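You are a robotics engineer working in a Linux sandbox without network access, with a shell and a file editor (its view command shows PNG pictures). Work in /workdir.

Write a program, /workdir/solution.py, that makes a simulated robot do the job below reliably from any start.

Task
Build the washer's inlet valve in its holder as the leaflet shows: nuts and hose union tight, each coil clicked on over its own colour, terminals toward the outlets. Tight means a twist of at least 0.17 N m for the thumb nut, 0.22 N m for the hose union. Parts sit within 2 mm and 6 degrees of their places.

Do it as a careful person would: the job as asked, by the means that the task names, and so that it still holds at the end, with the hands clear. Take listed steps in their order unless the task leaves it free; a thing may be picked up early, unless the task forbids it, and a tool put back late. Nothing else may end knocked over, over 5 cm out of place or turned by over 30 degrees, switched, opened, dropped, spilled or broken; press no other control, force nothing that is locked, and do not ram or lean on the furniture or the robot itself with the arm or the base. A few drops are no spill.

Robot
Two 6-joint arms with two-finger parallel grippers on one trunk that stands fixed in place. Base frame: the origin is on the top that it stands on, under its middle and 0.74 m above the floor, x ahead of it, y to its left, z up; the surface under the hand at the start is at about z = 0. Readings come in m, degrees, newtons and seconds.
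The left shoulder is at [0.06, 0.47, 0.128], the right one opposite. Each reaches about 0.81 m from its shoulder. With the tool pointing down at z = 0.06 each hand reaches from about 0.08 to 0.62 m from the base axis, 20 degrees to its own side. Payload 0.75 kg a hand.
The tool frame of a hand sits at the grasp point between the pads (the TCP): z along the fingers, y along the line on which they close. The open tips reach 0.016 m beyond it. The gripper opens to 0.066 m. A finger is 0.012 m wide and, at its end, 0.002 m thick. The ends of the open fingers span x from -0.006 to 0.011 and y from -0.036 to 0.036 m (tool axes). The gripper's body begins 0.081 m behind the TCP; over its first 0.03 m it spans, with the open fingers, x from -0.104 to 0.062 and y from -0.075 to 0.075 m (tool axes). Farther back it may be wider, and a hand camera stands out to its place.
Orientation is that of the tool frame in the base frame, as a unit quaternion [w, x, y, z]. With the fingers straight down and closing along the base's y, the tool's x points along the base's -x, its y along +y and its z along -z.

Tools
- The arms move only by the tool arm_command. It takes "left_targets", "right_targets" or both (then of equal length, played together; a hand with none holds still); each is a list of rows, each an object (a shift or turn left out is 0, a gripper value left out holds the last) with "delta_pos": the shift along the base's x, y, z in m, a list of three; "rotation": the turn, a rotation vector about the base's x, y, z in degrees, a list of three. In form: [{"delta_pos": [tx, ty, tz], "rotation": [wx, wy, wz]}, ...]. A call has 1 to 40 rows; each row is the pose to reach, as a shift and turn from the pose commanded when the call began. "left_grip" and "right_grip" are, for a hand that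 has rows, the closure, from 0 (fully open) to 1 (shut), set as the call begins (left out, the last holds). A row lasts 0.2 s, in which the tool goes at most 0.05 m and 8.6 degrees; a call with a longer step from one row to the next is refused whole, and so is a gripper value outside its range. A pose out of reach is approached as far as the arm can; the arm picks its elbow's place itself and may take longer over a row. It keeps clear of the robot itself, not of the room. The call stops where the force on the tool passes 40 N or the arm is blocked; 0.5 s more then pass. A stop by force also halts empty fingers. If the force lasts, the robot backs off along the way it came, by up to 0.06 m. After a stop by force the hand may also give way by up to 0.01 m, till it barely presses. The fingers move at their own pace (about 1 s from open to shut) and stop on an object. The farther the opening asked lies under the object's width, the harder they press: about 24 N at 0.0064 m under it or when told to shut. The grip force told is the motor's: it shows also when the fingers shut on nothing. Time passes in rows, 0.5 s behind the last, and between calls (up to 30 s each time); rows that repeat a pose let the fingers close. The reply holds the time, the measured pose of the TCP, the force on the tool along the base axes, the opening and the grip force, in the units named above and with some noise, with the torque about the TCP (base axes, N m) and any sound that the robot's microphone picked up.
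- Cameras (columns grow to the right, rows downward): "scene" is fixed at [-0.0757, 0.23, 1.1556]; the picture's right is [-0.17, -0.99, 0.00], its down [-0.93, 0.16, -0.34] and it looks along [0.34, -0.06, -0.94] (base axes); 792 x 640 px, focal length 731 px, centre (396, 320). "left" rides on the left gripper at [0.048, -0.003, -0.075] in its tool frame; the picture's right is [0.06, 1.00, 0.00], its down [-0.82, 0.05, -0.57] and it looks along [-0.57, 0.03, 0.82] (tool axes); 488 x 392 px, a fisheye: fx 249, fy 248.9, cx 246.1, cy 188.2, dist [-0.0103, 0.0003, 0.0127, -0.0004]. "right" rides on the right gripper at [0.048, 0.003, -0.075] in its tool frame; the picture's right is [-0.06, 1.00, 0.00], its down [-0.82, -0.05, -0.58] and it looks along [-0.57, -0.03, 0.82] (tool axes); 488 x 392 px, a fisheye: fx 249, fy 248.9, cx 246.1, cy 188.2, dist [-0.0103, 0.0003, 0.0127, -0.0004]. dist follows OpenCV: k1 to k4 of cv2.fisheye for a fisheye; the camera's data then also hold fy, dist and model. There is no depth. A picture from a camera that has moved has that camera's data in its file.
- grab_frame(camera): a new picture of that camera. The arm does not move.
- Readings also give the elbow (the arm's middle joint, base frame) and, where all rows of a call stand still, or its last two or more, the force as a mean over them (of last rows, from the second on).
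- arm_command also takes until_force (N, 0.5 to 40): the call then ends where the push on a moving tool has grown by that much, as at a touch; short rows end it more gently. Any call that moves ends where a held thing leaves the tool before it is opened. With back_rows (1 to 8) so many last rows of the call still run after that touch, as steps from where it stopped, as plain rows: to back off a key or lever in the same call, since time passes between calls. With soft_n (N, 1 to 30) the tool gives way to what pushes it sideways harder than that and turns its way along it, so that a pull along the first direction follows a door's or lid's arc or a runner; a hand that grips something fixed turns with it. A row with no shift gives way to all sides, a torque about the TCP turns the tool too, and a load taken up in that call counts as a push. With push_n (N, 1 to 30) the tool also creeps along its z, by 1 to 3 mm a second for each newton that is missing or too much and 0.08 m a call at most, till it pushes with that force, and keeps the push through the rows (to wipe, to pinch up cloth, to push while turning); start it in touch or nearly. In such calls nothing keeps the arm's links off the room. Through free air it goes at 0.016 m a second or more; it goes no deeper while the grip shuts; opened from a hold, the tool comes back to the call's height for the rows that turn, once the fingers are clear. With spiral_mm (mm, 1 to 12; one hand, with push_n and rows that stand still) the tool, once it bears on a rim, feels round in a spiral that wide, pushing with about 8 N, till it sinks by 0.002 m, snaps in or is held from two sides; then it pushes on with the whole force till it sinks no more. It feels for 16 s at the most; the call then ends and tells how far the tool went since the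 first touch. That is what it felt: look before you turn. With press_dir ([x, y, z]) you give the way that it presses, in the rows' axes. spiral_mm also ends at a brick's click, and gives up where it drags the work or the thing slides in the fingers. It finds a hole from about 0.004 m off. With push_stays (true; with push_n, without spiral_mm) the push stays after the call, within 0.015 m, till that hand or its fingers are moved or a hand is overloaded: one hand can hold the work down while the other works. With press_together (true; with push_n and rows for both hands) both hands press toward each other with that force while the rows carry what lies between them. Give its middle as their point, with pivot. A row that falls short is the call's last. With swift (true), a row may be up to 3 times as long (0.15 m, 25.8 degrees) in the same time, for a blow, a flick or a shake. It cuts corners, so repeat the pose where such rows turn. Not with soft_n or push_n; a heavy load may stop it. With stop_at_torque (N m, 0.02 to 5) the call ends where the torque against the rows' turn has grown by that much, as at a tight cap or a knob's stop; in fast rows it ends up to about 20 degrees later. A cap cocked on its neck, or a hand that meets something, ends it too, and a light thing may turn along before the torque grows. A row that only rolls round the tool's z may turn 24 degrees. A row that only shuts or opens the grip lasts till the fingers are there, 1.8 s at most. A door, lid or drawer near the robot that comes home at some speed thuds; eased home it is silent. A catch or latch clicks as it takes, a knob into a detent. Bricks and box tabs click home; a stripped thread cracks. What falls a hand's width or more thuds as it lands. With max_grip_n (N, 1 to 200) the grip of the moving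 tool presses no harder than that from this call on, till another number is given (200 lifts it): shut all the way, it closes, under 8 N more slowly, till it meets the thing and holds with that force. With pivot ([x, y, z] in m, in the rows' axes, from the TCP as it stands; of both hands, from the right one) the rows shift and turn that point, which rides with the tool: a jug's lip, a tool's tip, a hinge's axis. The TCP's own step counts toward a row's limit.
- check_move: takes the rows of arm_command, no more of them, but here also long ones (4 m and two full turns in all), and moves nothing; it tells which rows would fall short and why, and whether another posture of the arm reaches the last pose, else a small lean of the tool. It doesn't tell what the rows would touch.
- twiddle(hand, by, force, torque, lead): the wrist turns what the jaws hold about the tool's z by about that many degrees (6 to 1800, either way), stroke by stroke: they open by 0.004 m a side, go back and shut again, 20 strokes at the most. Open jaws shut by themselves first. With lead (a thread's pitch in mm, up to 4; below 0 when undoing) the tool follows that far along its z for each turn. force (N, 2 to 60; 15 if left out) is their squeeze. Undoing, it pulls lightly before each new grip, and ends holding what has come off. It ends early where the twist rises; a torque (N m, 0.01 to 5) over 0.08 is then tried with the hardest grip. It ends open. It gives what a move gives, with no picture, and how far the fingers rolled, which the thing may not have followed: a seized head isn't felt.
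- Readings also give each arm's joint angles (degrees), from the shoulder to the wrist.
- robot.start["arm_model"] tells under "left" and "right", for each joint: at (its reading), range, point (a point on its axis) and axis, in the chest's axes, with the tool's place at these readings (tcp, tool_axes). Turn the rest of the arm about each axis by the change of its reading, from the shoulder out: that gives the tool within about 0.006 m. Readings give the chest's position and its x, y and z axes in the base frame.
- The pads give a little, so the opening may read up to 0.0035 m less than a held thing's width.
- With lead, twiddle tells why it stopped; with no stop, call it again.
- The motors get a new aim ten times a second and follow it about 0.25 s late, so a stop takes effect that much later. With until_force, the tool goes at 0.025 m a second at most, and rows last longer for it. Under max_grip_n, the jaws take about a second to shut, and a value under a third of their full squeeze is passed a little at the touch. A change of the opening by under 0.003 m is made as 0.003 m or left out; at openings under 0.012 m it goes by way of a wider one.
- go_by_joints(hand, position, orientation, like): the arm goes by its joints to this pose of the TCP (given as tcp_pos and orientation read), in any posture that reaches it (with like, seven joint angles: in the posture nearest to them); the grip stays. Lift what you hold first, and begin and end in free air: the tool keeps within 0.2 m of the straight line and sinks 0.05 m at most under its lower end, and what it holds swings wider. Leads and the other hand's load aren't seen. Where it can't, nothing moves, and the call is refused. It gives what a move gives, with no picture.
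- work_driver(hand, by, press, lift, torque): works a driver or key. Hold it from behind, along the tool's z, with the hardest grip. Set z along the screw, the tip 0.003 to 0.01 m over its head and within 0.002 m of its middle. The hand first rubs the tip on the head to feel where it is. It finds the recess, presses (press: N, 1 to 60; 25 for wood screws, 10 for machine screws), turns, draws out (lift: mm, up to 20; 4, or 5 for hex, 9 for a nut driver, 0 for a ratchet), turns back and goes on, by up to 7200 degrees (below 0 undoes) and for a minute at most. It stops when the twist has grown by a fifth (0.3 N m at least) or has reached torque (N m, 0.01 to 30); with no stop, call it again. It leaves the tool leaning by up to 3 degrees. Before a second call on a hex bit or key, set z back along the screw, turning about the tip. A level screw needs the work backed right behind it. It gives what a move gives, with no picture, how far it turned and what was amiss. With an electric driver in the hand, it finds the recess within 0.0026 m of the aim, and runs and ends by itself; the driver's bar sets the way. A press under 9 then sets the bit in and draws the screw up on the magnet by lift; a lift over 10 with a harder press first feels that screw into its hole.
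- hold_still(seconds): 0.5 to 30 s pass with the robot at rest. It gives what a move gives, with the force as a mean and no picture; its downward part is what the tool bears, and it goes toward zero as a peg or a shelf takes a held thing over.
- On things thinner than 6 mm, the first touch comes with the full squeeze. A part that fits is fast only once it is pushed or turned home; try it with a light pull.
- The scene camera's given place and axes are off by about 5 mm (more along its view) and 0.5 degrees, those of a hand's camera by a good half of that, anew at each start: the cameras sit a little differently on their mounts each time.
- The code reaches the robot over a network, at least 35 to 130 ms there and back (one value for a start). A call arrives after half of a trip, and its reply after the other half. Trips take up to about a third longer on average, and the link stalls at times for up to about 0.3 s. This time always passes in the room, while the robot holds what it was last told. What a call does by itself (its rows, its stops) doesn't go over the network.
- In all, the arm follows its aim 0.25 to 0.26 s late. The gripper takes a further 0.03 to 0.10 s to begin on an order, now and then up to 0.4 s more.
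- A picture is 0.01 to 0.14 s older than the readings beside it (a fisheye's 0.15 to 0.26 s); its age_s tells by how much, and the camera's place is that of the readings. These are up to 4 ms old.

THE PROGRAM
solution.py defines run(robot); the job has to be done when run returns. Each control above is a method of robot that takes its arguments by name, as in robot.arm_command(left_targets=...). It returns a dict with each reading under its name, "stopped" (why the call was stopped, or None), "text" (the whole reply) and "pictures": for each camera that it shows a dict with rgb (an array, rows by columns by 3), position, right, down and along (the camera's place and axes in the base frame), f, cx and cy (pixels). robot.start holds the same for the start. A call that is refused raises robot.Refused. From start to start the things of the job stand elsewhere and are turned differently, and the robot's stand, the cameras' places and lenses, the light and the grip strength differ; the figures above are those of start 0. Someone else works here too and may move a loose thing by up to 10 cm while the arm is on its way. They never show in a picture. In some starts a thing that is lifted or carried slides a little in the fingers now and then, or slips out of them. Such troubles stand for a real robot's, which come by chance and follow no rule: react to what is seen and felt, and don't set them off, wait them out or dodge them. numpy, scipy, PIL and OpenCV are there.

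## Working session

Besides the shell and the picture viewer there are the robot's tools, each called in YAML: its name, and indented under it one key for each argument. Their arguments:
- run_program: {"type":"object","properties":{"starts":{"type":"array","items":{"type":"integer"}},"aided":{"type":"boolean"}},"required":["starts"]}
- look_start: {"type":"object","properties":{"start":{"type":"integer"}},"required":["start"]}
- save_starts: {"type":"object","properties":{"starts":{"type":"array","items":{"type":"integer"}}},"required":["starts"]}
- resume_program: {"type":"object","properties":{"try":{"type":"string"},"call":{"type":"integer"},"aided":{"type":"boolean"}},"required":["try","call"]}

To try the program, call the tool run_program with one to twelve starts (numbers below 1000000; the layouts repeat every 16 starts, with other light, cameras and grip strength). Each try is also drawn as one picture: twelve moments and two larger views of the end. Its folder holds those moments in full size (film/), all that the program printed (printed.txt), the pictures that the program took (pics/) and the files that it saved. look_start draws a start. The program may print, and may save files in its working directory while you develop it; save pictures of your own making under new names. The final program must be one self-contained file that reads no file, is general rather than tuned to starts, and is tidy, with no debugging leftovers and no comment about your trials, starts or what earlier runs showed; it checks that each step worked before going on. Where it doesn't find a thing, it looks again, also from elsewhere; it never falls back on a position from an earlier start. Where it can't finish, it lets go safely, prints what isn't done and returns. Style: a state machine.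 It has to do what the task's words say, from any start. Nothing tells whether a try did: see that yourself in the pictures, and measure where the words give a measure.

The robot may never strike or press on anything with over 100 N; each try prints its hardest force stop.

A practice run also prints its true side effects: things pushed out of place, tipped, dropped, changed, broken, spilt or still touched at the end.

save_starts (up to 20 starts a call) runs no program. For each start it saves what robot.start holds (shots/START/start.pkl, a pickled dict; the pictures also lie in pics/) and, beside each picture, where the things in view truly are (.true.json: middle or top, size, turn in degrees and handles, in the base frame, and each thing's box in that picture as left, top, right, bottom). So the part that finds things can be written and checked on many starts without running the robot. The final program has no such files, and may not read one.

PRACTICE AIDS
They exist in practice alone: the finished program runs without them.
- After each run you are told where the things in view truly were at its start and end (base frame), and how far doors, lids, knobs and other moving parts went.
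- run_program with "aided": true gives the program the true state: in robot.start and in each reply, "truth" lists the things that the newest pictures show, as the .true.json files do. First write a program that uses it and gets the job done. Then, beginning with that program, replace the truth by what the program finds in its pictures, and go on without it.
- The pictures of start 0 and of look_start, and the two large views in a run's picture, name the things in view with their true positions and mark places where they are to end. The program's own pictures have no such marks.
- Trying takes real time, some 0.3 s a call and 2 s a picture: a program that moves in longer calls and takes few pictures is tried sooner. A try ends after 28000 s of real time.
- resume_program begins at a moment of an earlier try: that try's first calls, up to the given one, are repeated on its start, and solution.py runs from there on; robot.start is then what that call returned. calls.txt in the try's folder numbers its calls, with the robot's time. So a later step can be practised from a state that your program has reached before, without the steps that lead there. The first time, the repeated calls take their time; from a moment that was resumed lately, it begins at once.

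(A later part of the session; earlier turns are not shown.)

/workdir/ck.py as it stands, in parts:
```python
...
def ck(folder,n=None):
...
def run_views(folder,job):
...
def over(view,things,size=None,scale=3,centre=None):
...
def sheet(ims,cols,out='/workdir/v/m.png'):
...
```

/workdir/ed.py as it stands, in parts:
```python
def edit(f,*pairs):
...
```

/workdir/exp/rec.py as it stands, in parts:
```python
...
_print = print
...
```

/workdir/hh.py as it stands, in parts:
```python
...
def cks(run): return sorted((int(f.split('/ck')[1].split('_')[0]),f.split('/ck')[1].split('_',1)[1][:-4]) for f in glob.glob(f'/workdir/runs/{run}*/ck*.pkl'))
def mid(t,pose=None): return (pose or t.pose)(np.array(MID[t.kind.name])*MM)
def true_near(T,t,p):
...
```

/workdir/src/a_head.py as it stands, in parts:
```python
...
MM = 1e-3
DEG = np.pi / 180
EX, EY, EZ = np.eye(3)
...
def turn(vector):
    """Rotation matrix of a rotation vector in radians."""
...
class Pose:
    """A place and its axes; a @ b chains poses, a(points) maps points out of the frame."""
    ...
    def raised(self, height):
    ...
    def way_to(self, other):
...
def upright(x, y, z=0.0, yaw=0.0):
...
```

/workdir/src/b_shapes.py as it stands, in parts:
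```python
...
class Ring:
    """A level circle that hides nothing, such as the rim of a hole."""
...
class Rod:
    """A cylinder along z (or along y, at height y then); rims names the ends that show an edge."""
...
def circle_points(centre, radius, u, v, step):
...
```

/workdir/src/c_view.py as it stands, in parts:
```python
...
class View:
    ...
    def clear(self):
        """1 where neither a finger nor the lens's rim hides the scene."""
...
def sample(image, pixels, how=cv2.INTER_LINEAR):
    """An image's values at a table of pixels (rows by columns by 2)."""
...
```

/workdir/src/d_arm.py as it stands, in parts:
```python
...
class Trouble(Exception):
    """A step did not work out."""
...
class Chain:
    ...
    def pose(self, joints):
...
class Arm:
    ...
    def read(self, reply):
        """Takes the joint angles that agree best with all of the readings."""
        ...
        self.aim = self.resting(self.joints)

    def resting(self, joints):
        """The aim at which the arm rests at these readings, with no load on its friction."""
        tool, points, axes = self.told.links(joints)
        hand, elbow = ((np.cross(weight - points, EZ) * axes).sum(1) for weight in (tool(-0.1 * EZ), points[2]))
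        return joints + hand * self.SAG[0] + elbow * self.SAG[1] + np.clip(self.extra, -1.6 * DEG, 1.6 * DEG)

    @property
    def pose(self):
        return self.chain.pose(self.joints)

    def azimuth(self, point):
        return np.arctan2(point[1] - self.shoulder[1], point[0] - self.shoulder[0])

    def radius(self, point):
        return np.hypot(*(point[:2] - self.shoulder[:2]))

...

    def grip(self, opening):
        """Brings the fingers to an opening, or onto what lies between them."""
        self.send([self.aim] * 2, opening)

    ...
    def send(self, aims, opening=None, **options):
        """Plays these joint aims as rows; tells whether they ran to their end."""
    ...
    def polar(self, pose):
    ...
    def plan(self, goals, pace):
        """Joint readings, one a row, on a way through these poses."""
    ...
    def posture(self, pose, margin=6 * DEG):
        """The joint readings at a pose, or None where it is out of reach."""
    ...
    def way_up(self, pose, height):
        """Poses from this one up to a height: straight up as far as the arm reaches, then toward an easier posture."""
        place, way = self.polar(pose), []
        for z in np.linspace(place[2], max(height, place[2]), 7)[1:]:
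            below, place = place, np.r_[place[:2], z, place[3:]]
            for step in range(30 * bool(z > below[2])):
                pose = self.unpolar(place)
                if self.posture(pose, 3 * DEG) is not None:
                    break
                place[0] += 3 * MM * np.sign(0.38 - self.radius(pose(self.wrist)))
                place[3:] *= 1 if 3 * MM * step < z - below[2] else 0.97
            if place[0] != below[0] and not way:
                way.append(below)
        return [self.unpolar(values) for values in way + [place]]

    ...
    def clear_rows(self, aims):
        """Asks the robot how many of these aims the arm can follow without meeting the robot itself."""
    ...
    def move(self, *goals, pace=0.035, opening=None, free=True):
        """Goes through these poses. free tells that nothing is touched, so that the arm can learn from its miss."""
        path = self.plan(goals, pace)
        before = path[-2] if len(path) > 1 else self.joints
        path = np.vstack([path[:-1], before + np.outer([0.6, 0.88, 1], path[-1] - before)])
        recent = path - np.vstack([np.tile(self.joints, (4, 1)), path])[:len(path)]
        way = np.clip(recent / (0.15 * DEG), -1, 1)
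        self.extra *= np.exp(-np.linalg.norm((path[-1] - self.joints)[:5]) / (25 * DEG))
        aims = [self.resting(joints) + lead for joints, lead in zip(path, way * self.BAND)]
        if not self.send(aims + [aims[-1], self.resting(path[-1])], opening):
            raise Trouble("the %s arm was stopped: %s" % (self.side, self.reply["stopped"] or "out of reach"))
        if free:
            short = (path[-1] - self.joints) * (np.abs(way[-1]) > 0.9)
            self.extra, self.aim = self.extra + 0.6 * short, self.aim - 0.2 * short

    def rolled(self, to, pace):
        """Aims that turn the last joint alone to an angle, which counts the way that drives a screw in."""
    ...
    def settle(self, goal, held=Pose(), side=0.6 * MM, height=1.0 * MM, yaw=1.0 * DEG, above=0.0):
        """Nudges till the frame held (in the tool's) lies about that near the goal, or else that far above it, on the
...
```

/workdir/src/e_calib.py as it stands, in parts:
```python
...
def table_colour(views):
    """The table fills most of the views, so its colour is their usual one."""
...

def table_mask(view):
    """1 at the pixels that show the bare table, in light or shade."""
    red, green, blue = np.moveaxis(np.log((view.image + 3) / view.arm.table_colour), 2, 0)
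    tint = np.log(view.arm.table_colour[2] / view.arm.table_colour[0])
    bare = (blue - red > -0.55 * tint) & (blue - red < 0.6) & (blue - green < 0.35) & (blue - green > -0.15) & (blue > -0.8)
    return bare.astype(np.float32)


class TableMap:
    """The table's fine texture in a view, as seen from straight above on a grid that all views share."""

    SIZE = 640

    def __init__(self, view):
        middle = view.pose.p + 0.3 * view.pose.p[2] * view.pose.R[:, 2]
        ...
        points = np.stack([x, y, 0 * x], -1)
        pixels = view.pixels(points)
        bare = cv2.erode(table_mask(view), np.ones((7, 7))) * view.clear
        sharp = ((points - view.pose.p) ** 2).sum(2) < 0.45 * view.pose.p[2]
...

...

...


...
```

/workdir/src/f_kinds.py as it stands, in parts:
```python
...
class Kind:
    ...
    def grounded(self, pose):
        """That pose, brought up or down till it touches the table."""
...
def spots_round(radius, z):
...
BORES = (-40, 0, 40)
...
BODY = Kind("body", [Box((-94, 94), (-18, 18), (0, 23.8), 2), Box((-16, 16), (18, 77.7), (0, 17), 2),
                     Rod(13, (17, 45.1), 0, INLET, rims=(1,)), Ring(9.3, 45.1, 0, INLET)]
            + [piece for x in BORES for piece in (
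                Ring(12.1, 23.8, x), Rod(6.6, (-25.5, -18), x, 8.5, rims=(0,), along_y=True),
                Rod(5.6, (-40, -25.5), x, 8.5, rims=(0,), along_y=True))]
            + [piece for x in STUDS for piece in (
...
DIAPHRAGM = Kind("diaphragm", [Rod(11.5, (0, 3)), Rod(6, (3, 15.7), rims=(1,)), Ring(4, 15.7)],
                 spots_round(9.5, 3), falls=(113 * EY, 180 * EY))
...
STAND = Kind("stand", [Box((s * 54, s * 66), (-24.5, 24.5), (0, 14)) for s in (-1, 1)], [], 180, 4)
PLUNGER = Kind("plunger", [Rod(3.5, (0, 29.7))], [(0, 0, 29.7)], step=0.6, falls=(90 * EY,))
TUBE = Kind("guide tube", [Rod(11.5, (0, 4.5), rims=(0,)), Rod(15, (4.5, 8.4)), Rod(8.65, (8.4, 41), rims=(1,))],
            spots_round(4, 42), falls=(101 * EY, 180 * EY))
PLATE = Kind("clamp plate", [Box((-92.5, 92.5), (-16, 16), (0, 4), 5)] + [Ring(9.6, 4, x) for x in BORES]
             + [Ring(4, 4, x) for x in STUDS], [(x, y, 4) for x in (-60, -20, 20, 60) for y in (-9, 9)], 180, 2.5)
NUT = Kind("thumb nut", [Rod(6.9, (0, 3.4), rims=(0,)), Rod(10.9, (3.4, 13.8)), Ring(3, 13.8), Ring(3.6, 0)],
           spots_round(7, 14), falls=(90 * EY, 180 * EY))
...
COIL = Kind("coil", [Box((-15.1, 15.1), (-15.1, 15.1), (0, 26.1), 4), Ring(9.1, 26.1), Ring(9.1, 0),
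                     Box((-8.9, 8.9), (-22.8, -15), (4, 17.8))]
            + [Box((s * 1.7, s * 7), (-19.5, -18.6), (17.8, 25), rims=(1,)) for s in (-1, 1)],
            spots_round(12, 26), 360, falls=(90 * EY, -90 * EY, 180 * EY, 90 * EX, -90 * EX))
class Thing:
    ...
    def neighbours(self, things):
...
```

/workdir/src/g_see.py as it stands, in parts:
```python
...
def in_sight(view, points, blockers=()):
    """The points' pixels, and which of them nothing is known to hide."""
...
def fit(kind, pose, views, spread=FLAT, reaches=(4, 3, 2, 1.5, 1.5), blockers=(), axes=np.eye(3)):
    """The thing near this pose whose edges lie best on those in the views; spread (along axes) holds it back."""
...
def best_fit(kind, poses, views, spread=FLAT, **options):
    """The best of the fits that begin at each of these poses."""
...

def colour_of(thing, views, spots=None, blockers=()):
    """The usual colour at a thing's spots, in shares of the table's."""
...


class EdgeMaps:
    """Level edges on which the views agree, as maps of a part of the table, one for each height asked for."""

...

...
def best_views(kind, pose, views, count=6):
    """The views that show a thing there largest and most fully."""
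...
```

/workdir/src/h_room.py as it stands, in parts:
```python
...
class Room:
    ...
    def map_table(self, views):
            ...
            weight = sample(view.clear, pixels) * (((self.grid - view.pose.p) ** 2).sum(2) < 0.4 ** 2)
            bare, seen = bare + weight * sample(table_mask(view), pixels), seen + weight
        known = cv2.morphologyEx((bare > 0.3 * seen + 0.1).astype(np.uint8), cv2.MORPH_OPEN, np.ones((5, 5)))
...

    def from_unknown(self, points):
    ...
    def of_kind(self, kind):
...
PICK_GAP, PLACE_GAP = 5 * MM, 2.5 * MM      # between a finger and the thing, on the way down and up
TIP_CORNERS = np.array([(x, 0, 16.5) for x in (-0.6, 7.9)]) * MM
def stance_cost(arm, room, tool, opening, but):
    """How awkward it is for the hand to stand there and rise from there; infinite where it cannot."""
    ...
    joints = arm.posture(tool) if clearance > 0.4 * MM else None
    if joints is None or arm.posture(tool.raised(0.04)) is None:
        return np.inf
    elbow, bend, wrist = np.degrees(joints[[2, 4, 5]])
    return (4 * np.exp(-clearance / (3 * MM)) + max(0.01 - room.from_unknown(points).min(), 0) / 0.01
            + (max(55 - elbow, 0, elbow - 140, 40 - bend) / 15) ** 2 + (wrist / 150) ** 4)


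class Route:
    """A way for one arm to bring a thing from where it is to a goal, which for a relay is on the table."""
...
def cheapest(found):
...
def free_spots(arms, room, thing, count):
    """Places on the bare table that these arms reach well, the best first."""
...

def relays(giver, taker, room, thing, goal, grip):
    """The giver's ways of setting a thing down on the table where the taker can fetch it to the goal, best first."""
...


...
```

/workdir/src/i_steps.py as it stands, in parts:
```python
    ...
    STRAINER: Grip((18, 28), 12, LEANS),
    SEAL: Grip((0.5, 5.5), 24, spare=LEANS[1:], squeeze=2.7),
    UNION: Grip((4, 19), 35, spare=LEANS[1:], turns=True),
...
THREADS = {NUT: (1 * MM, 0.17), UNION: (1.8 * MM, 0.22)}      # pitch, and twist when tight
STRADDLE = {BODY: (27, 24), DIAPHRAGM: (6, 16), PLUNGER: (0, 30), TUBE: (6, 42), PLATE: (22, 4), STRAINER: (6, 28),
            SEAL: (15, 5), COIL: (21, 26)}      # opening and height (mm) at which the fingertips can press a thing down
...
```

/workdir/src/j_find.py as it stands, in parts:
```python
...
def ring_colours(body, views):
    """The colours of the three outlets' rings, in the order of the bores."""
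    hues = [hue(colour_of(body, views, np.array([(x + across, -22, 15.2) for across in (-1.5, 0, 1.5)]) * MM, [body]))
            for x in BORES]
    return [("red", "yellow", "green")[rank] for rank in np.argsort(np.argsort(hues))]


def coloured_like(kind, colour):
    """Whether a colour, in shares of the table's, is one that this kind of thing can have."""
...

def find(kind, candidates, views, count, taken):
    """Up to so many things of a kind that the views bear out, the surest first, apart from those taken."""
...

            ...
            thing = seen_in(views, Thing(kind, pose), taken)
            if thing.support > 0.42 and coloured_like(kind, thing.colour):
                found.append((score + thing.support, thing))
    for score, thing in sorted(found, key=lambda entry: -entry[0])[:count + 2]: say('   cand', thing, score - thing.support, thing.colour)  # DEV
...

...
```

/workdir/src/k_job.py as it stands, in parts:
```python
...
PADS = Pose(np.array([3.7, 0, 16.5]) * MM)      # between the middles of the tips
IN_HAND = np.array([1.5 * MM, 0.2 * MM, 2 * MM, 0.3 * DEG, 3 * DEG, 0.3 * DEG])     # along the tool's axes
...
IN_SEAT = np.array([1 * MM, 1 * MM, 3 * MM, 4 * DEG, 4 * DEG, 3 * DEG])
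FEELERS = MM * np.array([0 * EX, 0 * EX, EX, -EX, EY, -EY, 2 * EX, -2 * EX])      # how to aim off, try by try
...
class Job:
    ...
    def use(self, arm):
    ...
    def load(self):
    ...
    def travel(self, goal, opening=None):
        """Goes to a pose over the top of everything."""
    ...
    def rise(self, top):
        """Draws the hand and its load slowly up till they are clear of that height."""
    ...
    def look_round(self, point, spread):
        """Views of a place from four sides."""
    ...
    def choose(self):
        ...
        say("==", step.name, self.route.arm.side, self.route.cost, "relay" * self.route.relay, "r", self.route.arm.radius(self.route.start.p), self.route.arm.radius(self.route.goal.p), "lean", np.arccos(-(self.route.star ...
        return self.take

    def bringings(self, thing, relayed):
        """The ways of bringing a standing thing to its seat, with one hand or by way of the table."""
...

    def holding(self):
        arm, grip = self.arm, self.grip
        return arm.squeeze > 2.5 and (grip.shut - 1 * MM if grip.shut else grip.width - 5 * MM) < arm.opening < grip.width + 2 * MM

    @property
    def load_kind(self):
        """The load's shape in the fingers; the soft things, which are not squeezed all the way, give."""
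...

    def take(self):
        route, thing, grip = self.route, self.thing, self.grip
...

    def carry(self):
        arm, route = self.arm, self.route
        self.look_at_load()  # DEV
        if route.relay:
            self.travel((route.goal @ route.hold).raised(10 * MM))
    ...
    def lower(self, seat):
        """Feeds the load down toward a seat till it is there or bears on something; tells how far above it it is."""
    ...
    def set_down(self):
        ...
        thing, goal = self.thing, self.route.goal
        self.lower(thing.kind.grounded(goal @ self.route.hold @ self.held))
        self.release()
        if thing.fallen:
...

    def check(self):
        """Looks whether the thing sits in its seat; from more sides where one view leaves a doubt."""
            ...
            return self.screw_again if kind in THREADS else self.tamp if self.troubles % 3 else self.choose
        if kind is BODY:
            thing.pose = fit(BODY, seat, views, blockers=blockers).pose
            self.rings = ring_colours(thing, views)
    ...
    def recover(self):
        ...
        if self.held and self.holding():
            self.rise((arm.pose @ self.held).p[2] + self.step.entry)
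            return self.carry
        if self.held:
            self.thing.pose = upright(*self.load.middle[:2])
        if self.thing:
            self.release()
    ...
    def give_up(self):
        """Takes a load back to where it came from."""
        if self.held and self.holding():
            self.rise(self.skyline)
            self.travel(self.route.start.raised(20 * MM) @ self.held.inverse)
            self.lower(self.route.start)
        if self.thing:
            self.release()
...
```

View /workdir/v/m.png

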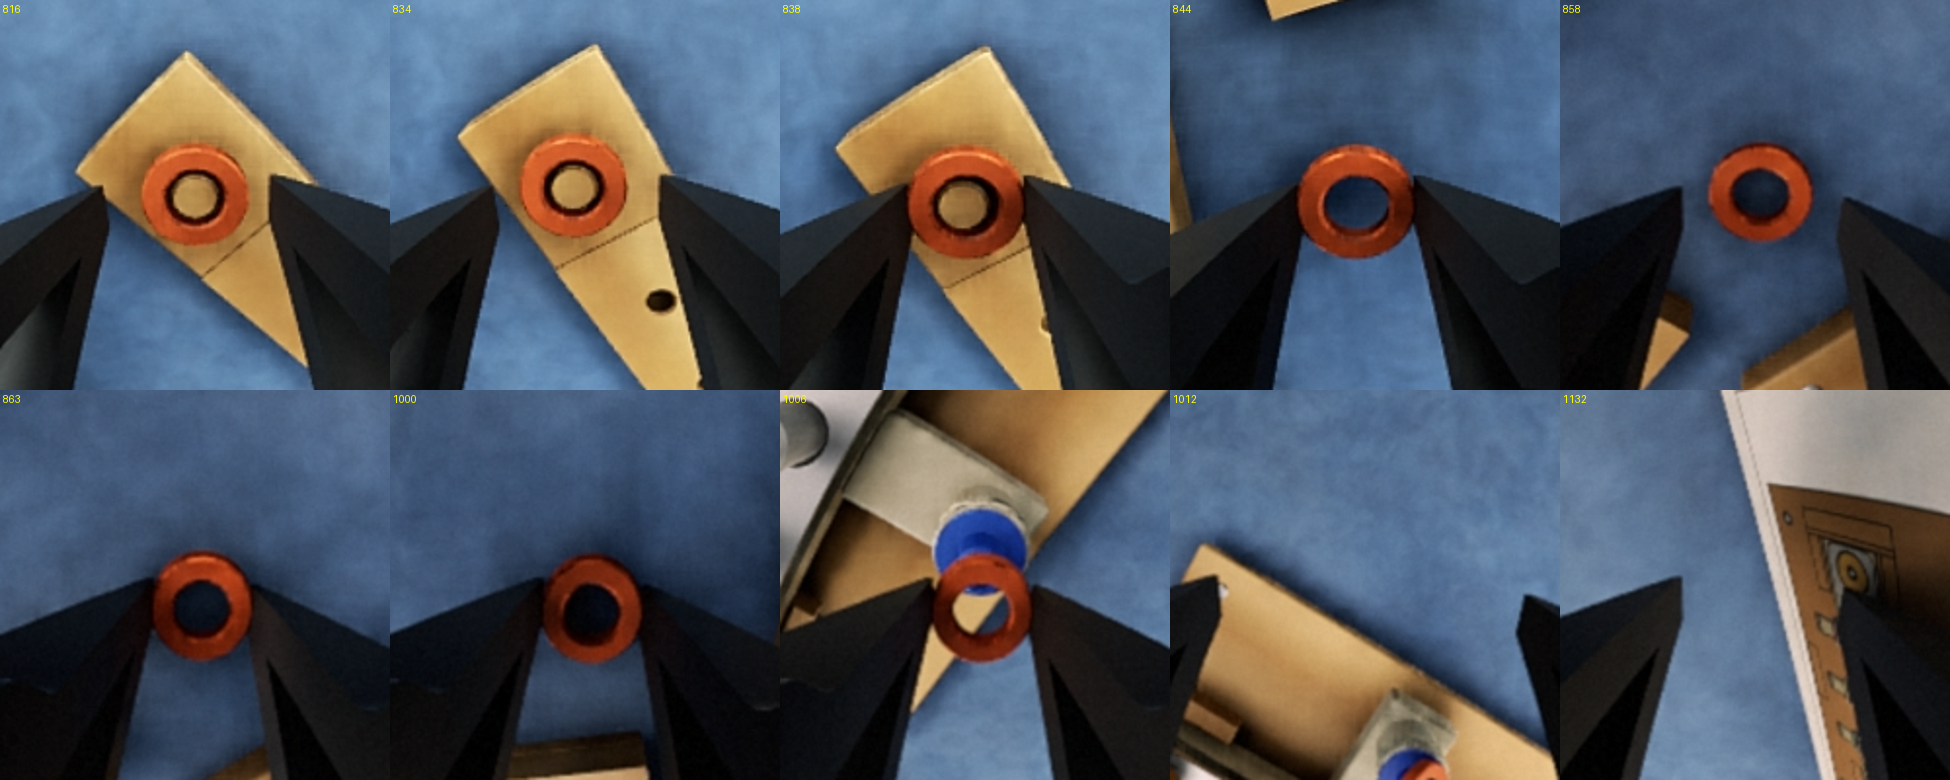

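```bash
cd /workdir
cat > ds.py <<'E'
# builds v/checks.pkl : for each check, the job state and its views
exec(open('/workdir/hh.py').read().split("if __name__")[0])
def dataset(runs,state):
    for run in runs:
        C=cks(run); job0,_=ck(run,[n for n,s in C if s=='choose'][0]); VV=run_views(run,job0); start,log=load(run); E={e['n']:e for e in log if e['call']!='note'}
        for (n,s),(m,_) in zip(C,C[1:]+[(9999,0)]):
            if s==state:
                job,_=ck(run,n); V=[(k,v) for k,v in VV.items() if n<k<=m]
                if V: yield run,n,job,[v for k,v in V],[E[k]['reply'].get('truth',[]) for k,v in V]
E
cat > t.py <<'E'
exec(open('/workdir/ds.py').read())
MOUTH={PLUNGER:[(0,0,z) for z in (10,11,12)],TUBE:spots_round(10,4.3)}
def mouth(t,views,bl):
    pts=t.pose(np.array(MOUTH[t.kind])*MM); out=[]
    for v in views:
        px,sh=in_sight(v,pts,bl); c=sample(v.image,px[None])[0][sh]/v.arm.table_colour
        if len(c): out.append(np.sort(c[:,0])[len(c)//3])
    return np.round(out,2)
for run,n,job,V,T in dataset(['028_start33','028_start34','032_start38','032_start39','032_start40'],'check'):
    t=job.thing
    if t.kind not in MOUTH and t.kind is not DIAPHRAGM: continue
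    s=''
    if t.kind in MOUTH:
        bl=[b for b in job.built[1:] if np.hypot(*(b.pose.p-t.pose.p)[:2])>.01]
        x=true_near(T[0],t,mid(t)); s='POS %s %s true %s'%(t.kind.name,mouth(t,V,bl),x and np.round((x['centre']-mid(t))*1000))
    nx=job.todo[1]
    if nx.kind in MOUTH:
        u=Thing(nx.kind,job.built[0].pose@nx.seat); bl=[b for b in job.built[1:]+[t] if np.hypot(*(b.pose.p-u.pose.p)[:2])>.01]
        s+='   NEG %s %s'%(nx.kind.name,mouth(u,V,bl))
    if s: _print(run[-2:],n,s)
E
python3 t.py
```

```text
33 242    NEG plunger [0.02]
33 270 POS plunger [0.43 0.6  0.54 1.32 0.76] true [-10.  -1.   3.]   NEG plunger [0.01 0.   0.02 0.04 0.04]
33 328 POS plunger [0.7] true [-11.  -0.   3.]   NEG plunger [0.]
33 414 POS plunger [0.49 0.68 0.76 1.63 0.75] true [-11.   0.   3.]   NEG guide tube [0.08 0.09 0.05 0.08 0.05]
33 444 POS plunger [0.53 0.61 0.76 1.71 0.7 ] true [-11.   0.   3.]   NEG guide tube [0.08 0.04 0.05 0.05 0.05]
33 475 POS plunger [0.56 0.72 0.72 1.57 0.79] true [-11.   0.   3.]   NEG guide tube [0.07 0.06 0.06 0.04 0.05]
33 506 POS plunger [0.56 0.64 0.72 1.71 0.69] true [-11.   0.   3.]   NEG guide tube [0.06 0.06 0.06 0.06 0.04]
33 578 POS plunger [0.48] true [-11.  -0.   3.]   NEG guide tube [0.04]
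33 606 POS guide tube [1.58] true [-11.  -2.  -1.]   NEG guide tube [0.09]
33 648 POS guide tube [1.51] true [-11.  -1.  -1.]   NEG guide tube [0.14]
33 694 POS guide tube [1.37] true [-10.  -0.  -1.]
34 241    NEG plunger [0.01]
34 288 POS plunger [0.75 0.47 0.41 1.62 0.69] true [-1. -1.  3.]   NEG plunger [0.01 0.01 0.   0.02 0.02]
34 318 POS plunger [0.94 0.8  0.53 1.56 0.66] true [-1. -1.  3.]   NEG plunger [0.02 0.   0.01 0.04 0.03]
34 382 POS plunger [0.7  0.66 0.72 0.67 0.62] true [-1.  2.  3.]   NEG plunger [0.03 0.01 0.01 0.04 0.02]
34 416 POS plunger [0.69 0.78 0.72 0.64 0.75] true [-1.  1.  3.]   NEG plunger [0.04 0.   0.   0.03 0.03]
34 450 POS plunger [0.74 0.8  0.73 0.69 0.7 ] true [-1.  2.  3.]   NEG plunger [0.02 0.01 0.   0.03 0.01]
34 479 POS plunger [0.72 0.84 0.69 0.61 0.74] true [-1.  2.  3.]   NEG plunger [0.03 0.   0.   0.02 0.03]
34 536 POS plunger [0.74 0.74 0.48 1.21 0.64] true [ 0. -0.  3.]   NEG plunger [0.   0.   0.   0.03 0.02]
34 577 POS plunger [0.43 0.74 1.   1.4  0.72] true [-0.  2.  3.]   NEG guide tube [0.13 0.11 0.13 0.08]
34 607 POS plunger [0.53 0.82 0.82 1.51 0.89] true [-1.  1.  3.]   NEG guide tube [0.1  0.13 0.09 0.07 0.08]
34 655 POS guide tube [1.53] true [-1. -1. -1.]   NEG guide tube [0.1]
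34 691 POS guide tube [1.33] true [-2.  0. -0.]   NEG guide tube [0.08]
34 743 POS guide tube [1.08] true [-1.  1. -0.]
38 233    NEG plunger [0.02]
38 266 POS plunger [1.12] true [-3.  1. -0.]   NEG plunger [0.06]
38 289 POS plunger [0.82] true [-2.  3.  0.]   NEG plunger [0.06]
38 318 POS plunger [0.53] true [-2.  3.  0.]   NEG guide tube [0.05]
38 347 POS guide tube [1.58 1.53 1.64 2.1  1.71] true [-1.  1. -1.]   NEG guide tube [0.13 0.21 0.1  0.13 0.14]
39 242    NEG plunger [0.02 0.01 0.02]
39 281 POS plunger [0.82] true [ 3. -3.  0.]   NEG plunger [0.01]
39 318 POS plunger [0.96] true [ 3. -1.  0.]   NEG plunger [0.]
39 346 POS plunger [0.03] true [ 3. 38.  0.]   NEG guide tube [0.04]
39 379 POS guide tube [1.91] true [ 4. -3. -0.]   NEG guide tube [0.03]
39 409 POS guide tube [2.08] true [ 2. -3. -1.]   NEG guide tube [0.04]
39 445 POS guide tube [1.42] true [ 3. -4. -0.]
40 242    NEG plunger [0.02]
40 271 POS plunger [0.51] true [-1.  2. -0.]   NEG plunger [0.01]
40 301 POS plunger [0.02 0.   0.01 0.04 0.02] true [ 3. -4. -2.]   NEG plunger [0.04 0.   0.01 0.03 0.01]
40 338 POS plunger [0.6  0.94 0.94 1.85 0.61] true [-0.  4. -0.]   NEG guide tube [0.08 0.08 0.07 0.07 0.09]
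40 387 POS guide tube [1.91] true [-0.  3. -1.]   NEG guide tube [0.04]
40 671 POS guide tube [0.04 0.03 0.04 0.07 0.07] true [-0. 43. -1.]   NEG guide tube [0.08 0.12 0.06 0.12 0.08]
40 785 POS guide tube [1.95 1.28 1.45 1.73 1.75] true [-2.  4. -1.]   NEG guide tube [0.04 0.08 0.08 0.14 0.08]
```

```bash
cd /workdir; rm -rf src_bak8; cp -r src src_bak8; cat > t.py <<'E'
from ed import edit
edit('src/d_arm.py',
('''        place, way = self.polar(pose), []
        for z in np.linspace(place[2], max(height, place[2]), 7)[1:]:
            below, place = place, np.r_[place[:2], z, place[3:]]
            for step in range(30 * bool(z > below[2])):
''','''        if pose.p[2] > height:
            return []
        place, way = self.polar(pose), []
        for z in np.linspace(place[2], height, 7)[1:]:
            below, place = place, np.r_[place[:2], z, place[3:]]
            for step in range(30):
'''),
('''        path = self.plan(goals, pace)
''','''        if not goals:
            return
        path = self.plan(goals, pace)
'''),
('''    def grip(self, opening):''','''    def side_view(self):
        """A picture with the hand rolled by about a quarter turn."""
        angle = self.chain.screw * self.aim[5]
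        aims = self.rolled(angle - np.copysign(80 * DEG, angle), 20 * DEG)
        self.send(aims[:max(self.clear_rows(aims), 0)])
        return self.view()

    def grip(self, opening):'''))
edit('src/e_calib.py',
(('def table_mask(view)','class TableMap'),'''def table_mask(colours, arm):
    """1 for the colours that this arm's camera gives the bare table, in light or shade."""
    red, green, blue = np.moveaxis(np.log((colours + 3) / arm.table_colour), -1, 0)
    tint = np.log(arm.table_colour[2] / arm.table_colour[0])
    bare = (blue - red > -0.55 * tint) & (blue - red < 0.6) & (blue - green < 0.35) & (blue - green > -0.15) & (blue > -0.8)
    return bare.astype(np.float32)


'''),
('cv2.erode(table_mask(view),','cv2.erode(table_mask(view.image, view.arm),'))
edit('src/h_room.py',
('sample(table_mask(view), pixels)','sample(table_mask(view.image, view.arm), pixels)'),
('''    if joints is None or arm.posture(tool.raised(0.04)) is None:
''','''    intrusion = max(0.01 - room.from_unknown(points).min(), 0)
    if joints is None or intrusion > 0.05 or arm.posture(tool.raised(0.04)) is None:
'''),
('max(0.01 - room.from_unknown(points).min(), 0) / 0.01\n','intrusion / 0.01\n'),
('''def relays(giver''','''def asides(room, thing, route):
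    """The ways of leaving a route's load on a free spot instead, best first."""
    arm, grip, hold = route.arm, route.grip, route.hold
    goals = [upright(*spot, yaw * DEG) for spot in free_spots([arm], room, thing, 3) for yaw in range(0, 360, 45)]
    return cheapest(Route(stance_cost(arm, room, goal @ hold, grip.width + 2 * PICK_GAP, [thing]), arm, grip, hold,
                          route.start, goal, True) for goal in goals)


def relays(giver'''))
edit('src/f_kinds.py',
('[Rod(3.5, (0, 29.7))], [(0, 0, 29.7)]','[Rod(3.5, (0.6, 29.4)), Ring(2.8, 0), Ring(2.8, 30)], [(0, 0, 30)]'))
edit('src/g_see.py',
(('def colour_of(','class EdgeMaps'),'''def colours_at(view, points, blockers):
    """The colours of those points that are in sight."""
    pixels, shown = in_sight(view, points, blockers)
    return sample(view.image, pixels[None])[0][shown]


def colour_of(thing, views, spots=None, blockers=()):
    """The usual colour at a thing's spots, in shares of the table's."""
    points = thing.pose(thing.kind.spots if spots is None else np.array(spots) * MM)
    colours = np.vstack([colours_at(view, points, blockers) / view.arm.table_colour for view in views])
    return np.median(colours, 0) if len(colours) else np.ones(3)


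'''),
('''def colours_at(''','''def fit_around(kind, pose, views, blockers):
    """The best fit within some millimetres of a pose."""
    starts = [pose.moved((x * MM, y * MM, 0)) for x, y in product((-5, -2.5, 0, 2.5, 5), repeat=2)]
    rough = best_fit(kind, starts, views, reaches=(3, 2), blockers=blockers)
    return fit(kind, rough.pose, views, reaches=(2, 1.5, 1.5), blockers=blockers)


def colours_at('''))
edit('src/j_find.py',
('np.array([(x + across, -22, 15.2) for across in (-1.5, 0, 1.5)]) * MM, [body]))\n            for x in BORES]','[(x + across, -22, 15.2) for across in (-1.5, 0, 1.5)], [body])) for x in BORES]'),
('''def find(kind''','''def stands_free(thing, views, others):
    """Whether bare table shows round a thing, wherever the others do not hide it: not so round a printed picture."""
    points = circle_points(thing.middle * (1, 1, 0), thing.kind.radius + 12 * MM, EX, EY, 4 * MM)[0]
    bare = np.concatenate([table_mask(colours_at(view, points, others + [thing]), view.arm)
                           for view in best_views(thing.kind, thing.pose, views)])
    stands_free.share = bare.sum(), len(bare)  # DEV
    return bare.sum() + 4 > 0.45 * len(bare)


def find(kind'''),
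('''            if thing.support > 0.42 and coloured_like(kind, thing.colour):
''','''            if thing.support > 0.42 and coloured_like(kind, thing.colour) and stands_free(thing, views, taken):
'''))
edit('src/i_steps.py',
('squeeze=2.7)','squeeze=3.2)'),
('''STRADDLE =''','''MOUTHS = {PLUNGER: [(0, 0, z) for z in (10, 11, 12)], TUBE: spots_round(10, 4.3)}     # dark till it sits in its seat
STRADDLE ='''))
edit('src/k_job.py',
(('    def holding(self)','    @property\n    def load_kind'),'''    def holding(self):
        arm, grip = self.arm, self.grip
        least = grip.shut - 2 * MM if grip.shut else grip.width - 5 * MM
        return arm.squeeze > 0.8 and least < arm.opening < grip.width + 2 * MM

'''),
('''        return self.take

''','''        return self.locate

'''),
(('    def take(self)','    def carry(self)'),'''    def locate(self):
        """Brings the open hand over the thing and finds its exact place."""
        route, thing = self.route, self.thing
        self.use(route.arm)
        arm, kind, blockers = self.arm, thing.kind, thing.neighbours(self.room.things)
        tool, opening = route.start @ route.hold, self.grip.width + 2 * PICK_GAP
        above = tool.raised(thing.top + 8 * MM - tool(TIP_CORNERS)[:, 2].min())
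        if kind is PLUNGER:         # only its long sides show well, so it takes two views to place it
            self.travel(above.raised(15 * MM), opening)
            views = [arm.side_view()]
            arm.move(above)
        else:
            self.travel(above, opening)
            views = []
        views.append(arm.view())
        seen = fit_around(kind, route.start, views, blockers)
        say("look", seen, route.start.way_to(seen.pose))  # DEV
        if kind in (NUT, COIL) and self.troubles <= self.PATIENCE:
            flipped = fit_around(kind, kind.flipped(route.start), views, blockers)
            say("flipped", flipped.support)  # DEV
            if flipped.support > max(seen.support + 0.07, 0.4):
                thing.pose, self.troubles = flipped.pose, self.troubles + 1
                return self.choose
        if seen.support < 0.35:
            raise Trouble("it is no longer where it was")
        thing.pose = seen.pose
        return self.take

    def take(self):
        """Grips the thing, sees how it lies in the fingers and lifts it."""
        arm, thing, kind = self.arm, self.thing, self.thing.kind
        tool, blockers = thing.pose @ self.route.hold, thing.neighbours(self.room.things)
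        arm.move(tool, pace=0.012)
        arm.settle(tool, side=0.8 * MM, height=0.8 * MM, yaw=(1 if kind.period else 2 if thing.fallen else 5) * DEG)
        arm.grip(self.grip.shut)
        view = arm.view()
        if not self.holding():
            raise Trouble("the fingers did not get it")
        across = view.tool.R[:, 1]
        centred = thing.pose.moved(across * (across @ (view.tool.p - tool.p)))
        gripped = fit(self.load_kind, centred, [view], reaches=(3, 2, 1.5, 1.5), blockers=blockers)
        plain = kind is not PLUNGER and gripped.support > 0.35 and np.linalg.norm(gripped.middle - Thing(kind, centred).middle) < 2 * MM
        self.held = view.tool.inverse @ (gripped.pose if plain else centred)
        self.held_look = self.load_in(view, [self.held], blockers).pose
        say("gripped", arm.tries, arm.opening, arm.squeeze, gripped.support, plain, centred.way_to(gripped.pose), self.held.way_to(self.held_look))  # DEV
        arm.move(arm.pose.raised(0.02), pace=0.008)
        return self.carry

    def load_in(self, view, guesses, blockers=()):
        """The load in the tool's frame, as this view alone shows it."""
        seen = best_fit(self.load_kind, [view.tool @ held for held in guesses], [view], IN_HAND, reaches=(2.5, 1.5, 1.5),
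                        blockers=blockers, axes=view.tool.R)
        return Thing(seen.kind, view.tool.inverse @ seen.pose, seen.support)

    def look_at_load(self):
        """Makes sure that the load is still there, and follows it where it has slid or swung; gives the view."""
        view = self.arm.view()
        if not self.holding():
            raise Trouble("it slipped out of the fingers")
        pads, down = Pose(PADS.p - 4 * MM * EZ), -view.tool.R[2]
        still = self.load_in(view, [self.held_look])
        moved = self.load_in(view, [pads.moved(slide * MM * down, swing * DEG * EY) @ pads.inverse @ self.held_look
                                    for slide in (0, 3, 6, 9) for swing in (0, -10, 10, -22, 22)])
        seen = moved if moved.support > max(still.support + 0.18, 0.45) else still
        slid = self.held_look.way_to(seen.pose)
        say("in hand", still.support, moved.support, self.arm.opening, slid, self.held_look.way_to(moved.pose))  # DEV
        if seen is moved or (seen.support > 0.45 and np.abs(slid[[0, 2, 4]] / (2 * MM, 3 * MM, 4 * DEG)).max() > 1):
            self.held, self.held_look = self.held.moved(slid[:3], slid[3:]), seen.pose
            say("SLID")  # DEV
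        return view

'''),
('''        self.look_at_load()  # DEV
''',''),
('''        self.lower(thing.kind.grounded(goal @ self.route.hold @ self.held))
''','''        self.lower(thing.kind.grounded(goal @ self.route.hold @ self.held) if thing.fallen else goal)
'''),
(('    def check(self)','        if kind is BODY:\n            thing.pose = fit'),'''    def inspect(self, views):
        """Whether the views show the thing at its seat, and whether it sits right there."""
        seat, kind, blockers = self.thing.pose, self.thing.kind, self.thing.neighbours(self.room.things)
        home = fit(kind, seat, views, IN_SEAT, (2.5, 2, 1.5, 1.5), blockers)
        high = best_fit(kind, [seat.raised(z * MM) for z in (4, 8, 12)], views, IN_SEAT, blockers=blockers)
        seen = high if high.support > home.support + 0.1 else home
        off = seat.way_to(seen.pose)
        right = np.abs(off[:5] / np.r_[2 * MM, 2 * MM, 2.5 * MM, 6 * DEG, 6 * DEG]).max() < 1
        say("placed", home.support, high.support, off, colour_of(seen, views, MOUTHS.get(kind)))  # DEV
        if kind in MOUTHS:          # their edges are faint in the body
            return colour_of(self.thing, views, MOUTHS[kind])[0] > 0.3, right or seen.support < 0.5
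        return seen.support > 0.3 and coloured_like(kind, colour_of(seen, views, blockers=blockers)), right

    def check(self):
        """Looks whether the thing sits in its seat; from more sides where one view leaves a doubt."""
        thing, kind = self.thing, self.thing.kind
        self.arm.grip(0.05)
        views = [self.arm.view()]
        there, right = self.inspect(views)
        if kind is BODY or not (there and right):
            views += self.look_round(thing.pose.p, 0.04)
            there, right = self.inspect(views)
        if not there:
            raise Trouble("it is not in its seat")
        if not right:
            print("%s: it does not sit right" % self.step.name)
            self.troubles += 1
            if self.troubles > self.PATIENCE:
                return self.give_up
            return self.screw_again if kind in THREADS else self.tamp if self.troubles % 3 else self.choose
'''),
('thing.pose = fit(BODY, seat, views, blockers=blockers).pose','thing.pose = fit(BODY, thing.pose, views, blockers=thing.neighbours(self.room.things)).pose'),
('''            self.rise((arm.pose @ self.held).p[2] + self.step.entry)
            return self.carry
''','''            self.rise((arm.pose @ self.held).p[2] + self.step.entry)
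            if self.misses >= len(FEELERS):         # it may not lie in the fingers as thought: take it anew
                self.route, self.misses = (asides(self.room, self.thing, self.route) + [self.route])[0], 0
            return self.carry
'''),
('''        """Takes a load back to where it came from."""
        if self.held and self.holding():
            self.rise(self.skyline)
            self.travel(self.route.start.raised(20 * MM) @ self.held.inverse)
            self.lower(self.route.start)
''','''        """Leaves a load on a free spot, or where it came from."""
        if self.held and self.holding():
            place = ([route.goal for route in asides(self.room, self.thing, self.route)] + [self.route.start])[0]
            self.rise(self.skyline)
            self.travel(place.raised(20 * MM) @ self.held.inverse)
            self.lower(place)
'''))
E
python3 t.py; ./mk.sh exp/x.py; cat > t2.py <<'E'
exec(open('/workdir/ds.py').read())
import __main__
out=[]
say=lambda *a: out.append(' '.join(map(_fmt,a)))
for run,n,job,V,T in dataset(['028_start33','028_start34','032_start38','032_start39','032_start40'],'check'):
    out.clear(); r=job.inspect(V[:1]); s=out[0]
    if len(V)>1: out.clear(); r2=job.inspect(V); s+=' || %s %s'%(out[0],[int(x) for x in r2])
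    if not all(r) or len(V)>1 or job.thing.kind not in(TUBE,PLUNGER,DIAPHRAGM): _print(run[-2:],n,job.thing.kind.name[:6],[int(x) for x in r],s.replace('placed',''))
E
python3 t2.py
```

```text
33 138 body [1, 1]  0.67 0.52 [0.7 -0.0 0.2 | -0.0 -0.4 0.0] [1.83 1.38 1.1 ] ||  0.66 0.66 [0.6 -0.3 0.3 | 0.1 -0.4 0.0] [1.83 1.39 1.1 ] [1, 1]
33 178 diaphr [0, 1]  0.80 0.79 [0.0 -0.2 0.7 | 1.6 -0.2 -0.0] [0.07 0.08 0.08]
33 214 diaphr [0, 1]  0.82 0.81 [0.2 -0.2 0.4 | 0.7 0.1 -0.0] [0.07 0.08 0.08]
33 242 diaphr [0, 1]  0.83 0.84 [0.2 -0.1 1.0 | 0.1 0.3 -0.0] [0.17 0.14 0.13]
33 270 plunge [1, 0]  0.48 0.58 [-0.3 -0.2 3.7 | -0.5 0.2 0.0] [0.54 0.42 0.43] ||  0.50 0.58 [-0.2 -0.3 0.7 | -0.2 0.1 0.0] [0.62 0.53 0.58] [1, 1]
33 414 plunge [1, 0]  0.33 0.54 [0.0 0.1 3.2 | -0.5 -0.6 0.0] [0.45 0.39 0.44] ||  0.39 0.45 [0.2 0.1 1.0 | -0.4 -0.5 0.0] [0.76 0.62 0.54] [1, 1]
33 444 plunge [1, 0]  0.38 0.56 [-0.0 -0.0 4.1 | 0.1 0.3 -0.0] [0.54 0.45 0.45] ||  0.48 0.51 [-0.1 -0.0 0.8 | -0.9 0.1 0.0] [0.72 0.6  0.54] [1, 1]
33 475 plunge [1, 0]  0.45 0.56 [-0.0 -0.0 3.4 | -0.5 -0.3 0.0] [0.62 0.51 0.46] ||  0.44 0.49 [-0.0 0.1 1.0 | -0.3 -0.3 0.0] [0.77 0.63 0.6 ] [1, 1]
33 506 plunge [1, 0]  0.38 0.51 [0.0 0.1 3.7 | -0.2 -0.0 0.0] [0.58 0.47 0.45] ||  0.46 0.50 [0.0 0.2 0.8 | -0.3 -0.1 0.0] [0.7  0.58 0.58] [1, 1]
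33 768 clamp  [1, 1]  0.56 0.66 [0.2 0.3 1.0 | 0.4 -1.0 -0.2] [1.62 1.24 1.01] ||  0.57 0.59 [0.5 0.4 0.8 | 0.4 0.9 -0.1] [1.55 1.21 1.06] [1, 1]
34 144 body [1, 1]  0.69 0.61 [0.5 -0.1 0.1 | -0.0 -0.1 -0.0] [1.76 1.41 1.16] ||  0.66 0.67 [0.7 -0.2 0.3 | 0.0 -0.2 -0.0] [1.79 1.43 1.18] [1, 1]
34 187 diaphr [0, 1]  0.84 0.44 [0.3 0.1 -0.0 | -0.6 0.9 0.0] [0.12 0.12 0.11]
34 212 diaphr [0, 1]  0.81 0.44 [-0.2 0.1 -1.1 | -0.4 -1.0 0.0] [0.06 0.08 0.06]
34 241 diaphr [0, 1]  0.81 0.81 [-0.0 0.3 0.4 | -1.3 -0.4 0.0] [0.13 0.1  0.11]
34 288 plunge [1, 0]  0.36 0.55 [-0.1 -0.3 3.6 | 0.3 0.6 0.0] [0.85 0.68 0.59] ||  0.38 0.53 [-0.0 -0.3 3.1 | 1.2 1.0 -0.0] [0.73 0.59 0.58] [1, 0]
34 318 plunge [1, 0]  0.33 0.53 [-0.1 -0.3 3.6 | -0.0 0.2 0.0] [1.09 0.86 0.7 ] ||  0.43 0.59 [0.5 -0.8 3.1 | -0.3 -0.2 0.0] [0.81 0.66 0.71] [1, 0]
34 382 plunge [1, 1]  0.32 0.39 [-0.2 -0.0 -0.5 | 0.1 -0.5 0.0] [0.64 0.55 0.59] ||  0.27 0.45 [-0.5 0.7 3.6 | -1.1 1.2 -0.0] [0.77 0.64 0.62] [1, 1]
34 416 plunge [1, 0]  0.31 0.61 [-0.2 0.2 3.8 | -1.3 -0.2 0.0] [0.8  0.65 0.59] ||  0.32 0.51 [-0.4 0.6 3.4 | -1.1 0.6 -0.0] [0.82 0.66 0.6 ] [1, 0]
34 450 plunge [1, 0]  0.38 0.51 [-0.0 0.3 3.7 | -1.7 0.1 0.0] [0.87 0.71 0.63] ||  0.32 0.48 [-0.0 0.9 3.6 | -0.7 0.3 0.0] [0.82 0.68 0.64] [1, 1]
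34 479 plunge [1, 1]  0.36 0.49 [-0.0 0.3 3.6 | -1.6 -0.2 0.0] [0.83 0.66 0.55] ||  0.34 0.54 [0.1 1.1 3.2 | -0.7 0.0 0.0] [0.85 0.68 0.6 ] [1, 0]
34 536 plunge [1, 1]  0.29 0.33 [-0.0 -0.1 0.1 | 0.5 0.5 -0.0] [0.72 0.6  0.61] ||  0.41 0.50 [0.2 -0.6 0.9 | -0.7 0.4 0.0] [0.71 0.59 0.61] [1, 1]
34 577 plunge [1, 1]  0.22 0.39 [0.0 -0.0 4.0 | 0.0 0.1 0.0] [0.46 0.41 0.47] ||  0.31 0.38 [-0.2 0.1 0.3 | -0.3 0.4 0.0] [0.78 0.64 0.75] [1, 1]
34 607 plunge [1, 1]  0.32 0.44 [0.2 0.3 3.7 | -0.3 -0.8 0.0] [0.64 0.55 0.59] ||  0.49 0.52 [0.1 0.4 1.1 | 0.0 0.2 -0.0] [0.88 0.72 0.72] [1, 1]
34 860 clamp  [1, 0]  0.54 0.67 [0.3 -0.1 4.6 | 0.4 0.3 -0.2] [1.43 1.15 0.99] ||  0.39 0.41 [0.5 -0.1 0.6 | 0.6 -2.6 0.0] [1.44 1.16 1.03] [1, 1]
38 140 body [1, 1]  0.68 0.63 [0.2 0.0 0.3 | 0.0 0.2 -0.0] [2.22 1.63 1.25] ||  0.64 0.64 [0.3 -0.0 0.4 | 0.1 0.1 0.0] [2.16 1.59 1.24] [1, 1]
38 180 diaphr [0, 1]  0.75 0.53 [0.0 0.0 1.1 | -0.4 0.0 0.0] [0.1  0.08 0.06]
38 205 diaphr [0, 1]  0.73 0.48 [-0.5 0.1 0.4 | -1.0 -2.1 0.0] [0.08 0.11 0.07]
38 233 diaphr [0, 1]  0.76 0.39 [-0.3 0.4 -0.6 | -1.6 -0.8 0.0] [0.1  0.13 0.08]
38 318 plunge [1, 0]  0.44 0.61 [-0.2 0.1 3.0 | -0.2 0.5 0.0] [0.62 0.51 0.54]
38 347 guide  [1, 1]  0.26 0.30 [-0.2 -0.1 1.0 | 0.4 1.1 -0.0] [1.69 1.29 1.06] ||  0.22 0.21 [0.4 -0.3 -0.7 | 0.6 -0.1 -0.0] [1.78 1.37 1.13] [1, 1]
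39 143 body [1, 1]  0.65 0.36 [-0.4 0.8 0.3 | 0.1 -0.3 0.1] [2.14 1.58 1.18] ||  0.69 0.68 [-0.4 0.7 0.3 | 0.1 -0.2 0.0] [2.29 1.69 1.28] [1, 1]
39 188 diaphr [0, 1]  0.82 0.51 [-0.1 0.1 0.4 | 0.2 -0.5 -0.0] [0.11 0.07 0.05]
39 214 diaphr [0, 1]  0.80 0.42 [-0.1 0.2 -0.5 | -1.1 -0.0 0.0] [0.05 0.05 0.06]
39 242 diaphr [0, 1]  0.70 0.74 [-0.1 -0.2 1.3 | 0.6 -0.4 -0.0] [0.05 0.03 0.05] ||  0.74 0.55 [0.0 -0.6 -0.3 | 1.2 -0.7 -0.0] [0.08 0.06 0.06] [0, 1]
39 346 plunge [0, 1]  0.33 0.26 [0.1 -0.0 -0.2 | -0.2 -0.4 -0.0] [0.03 0.05 0.19]
39 497 clamp  [1, 0]  0.50 0.67 [0.1 -0.7 5.4 | -0.4 0.5 0.1] [1.76 1.34 1.06] ||  0.40 0.40 [0.6 0.0 0.2 | 0.5 -2.9 -0.1] [1.76 1.33 1.08] [1, 1]
39 631 thumb  [1, 1]  0.76 0.67 [-0.6 0.1 0.3 | 0.5 1.8 0.0] [0.96 0.53 0.11]
39 773 thumb  [1, 1]  0.58 0.43 [0.0 -0.6 -1.3 | 0.1 1.1 -0.0] [2.25 1.48 0.54]
39 809 strain [1, 1]  0.72 0.73 [-0.1 0.8 -0.7 | 1.9 0.4 -0.0] [0.3  0.49 1.04]
40 144 body [1, 1]  0.72 0.43 [-0.3 0.2 0.2 | -0.1 -0.3 -0.0] [2.04 1.49 1.11] ||  0.70 0.68 [-0.4 0.1 0.4 | 0.0 -0.3 -0.0] [2.13 1.56 1.15] [1, 1]
40 184 diaphr [0, 1]  0.80 0.44 [-0.3 0.2 -0.3 | 0.1 -0.8 0.0] [0.06 0.05 0.03]
40 210 diaphr [0, 1]  0.87 0.86 [0.2 -0.3 1.2 | 0.9 0.3 -0.0] [0.08 0.07 0.05]
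40 242 diaphr [0, 1]  0.84 0.47 [0.1 0.3 0.0 | -0.3 -0.5 0.0] [0.06 0.05 0.04]
40 301 plunge [0, 1]  0.40 0.38 [0.0 -0.0 -1.1 | 0.5 0.1 -0.0] [0.01 0.03 0.24] ||  0.33 0.29 [-0.1 -0.0 -0.2 | -0.1 0.2 0.0] [0.01 0.06 0.23] [0, 1]
40 338 plunge [1, 1]  0.17 0.20 [-0.0 -0.0 0.1 | -0.3 -0.0 0.0] [0.6  0.5  0.54] ||  0.37 0.31 [-0.2 0.1 -0.2 | -1.1 0.6 0.0] [0.9  0.68 0.54] [1, 1]
40 671 guide  [0, 1]  0.23 0.25 [0.8 -0.8 1.5 | -1.4 -1.3 0.0] [0.18 0.14 0.14] ||  0.17 0.22 [1.3 -0.7 1.1 | -1.1 -2.0 -0.0] [0.17 0.16 0.16] [0, 1]
40 785 guide  [1, 1]  0.22 0.17 [-0.3 0.6 -0.3 | 0.7 -0.2 -0.0] [1.99 1.51 1.22] ||  0.28 0.29 [-0.5 0.6 0.1 | 0.6 0.3 -0.0] [1.76 1.34 1.08] [1, 1]
```

```bash
cd /workdir; cat > t2.py <<'E'
exec(open('/workdir/ds.py').read())
ims=[]
for run,n,job,V,T in dataset(['032_start39'],'check'):
    if job.thing.kind is PLATE: ims+=[over(v,[job.thing]+job.built[1:],640,3) for v in V[:2]]
job,_=ck('032_start39',448); VV=run_views('032_start39',job); t=job.room.of_kind(PLATE)[0]; t=fit(PLATE,t.pose,[VV[452]]); ims.append(over(VV[452],[t],640,3))
sheet(ims,3)
E
python3 t2.py
```

```text
(no output)
```

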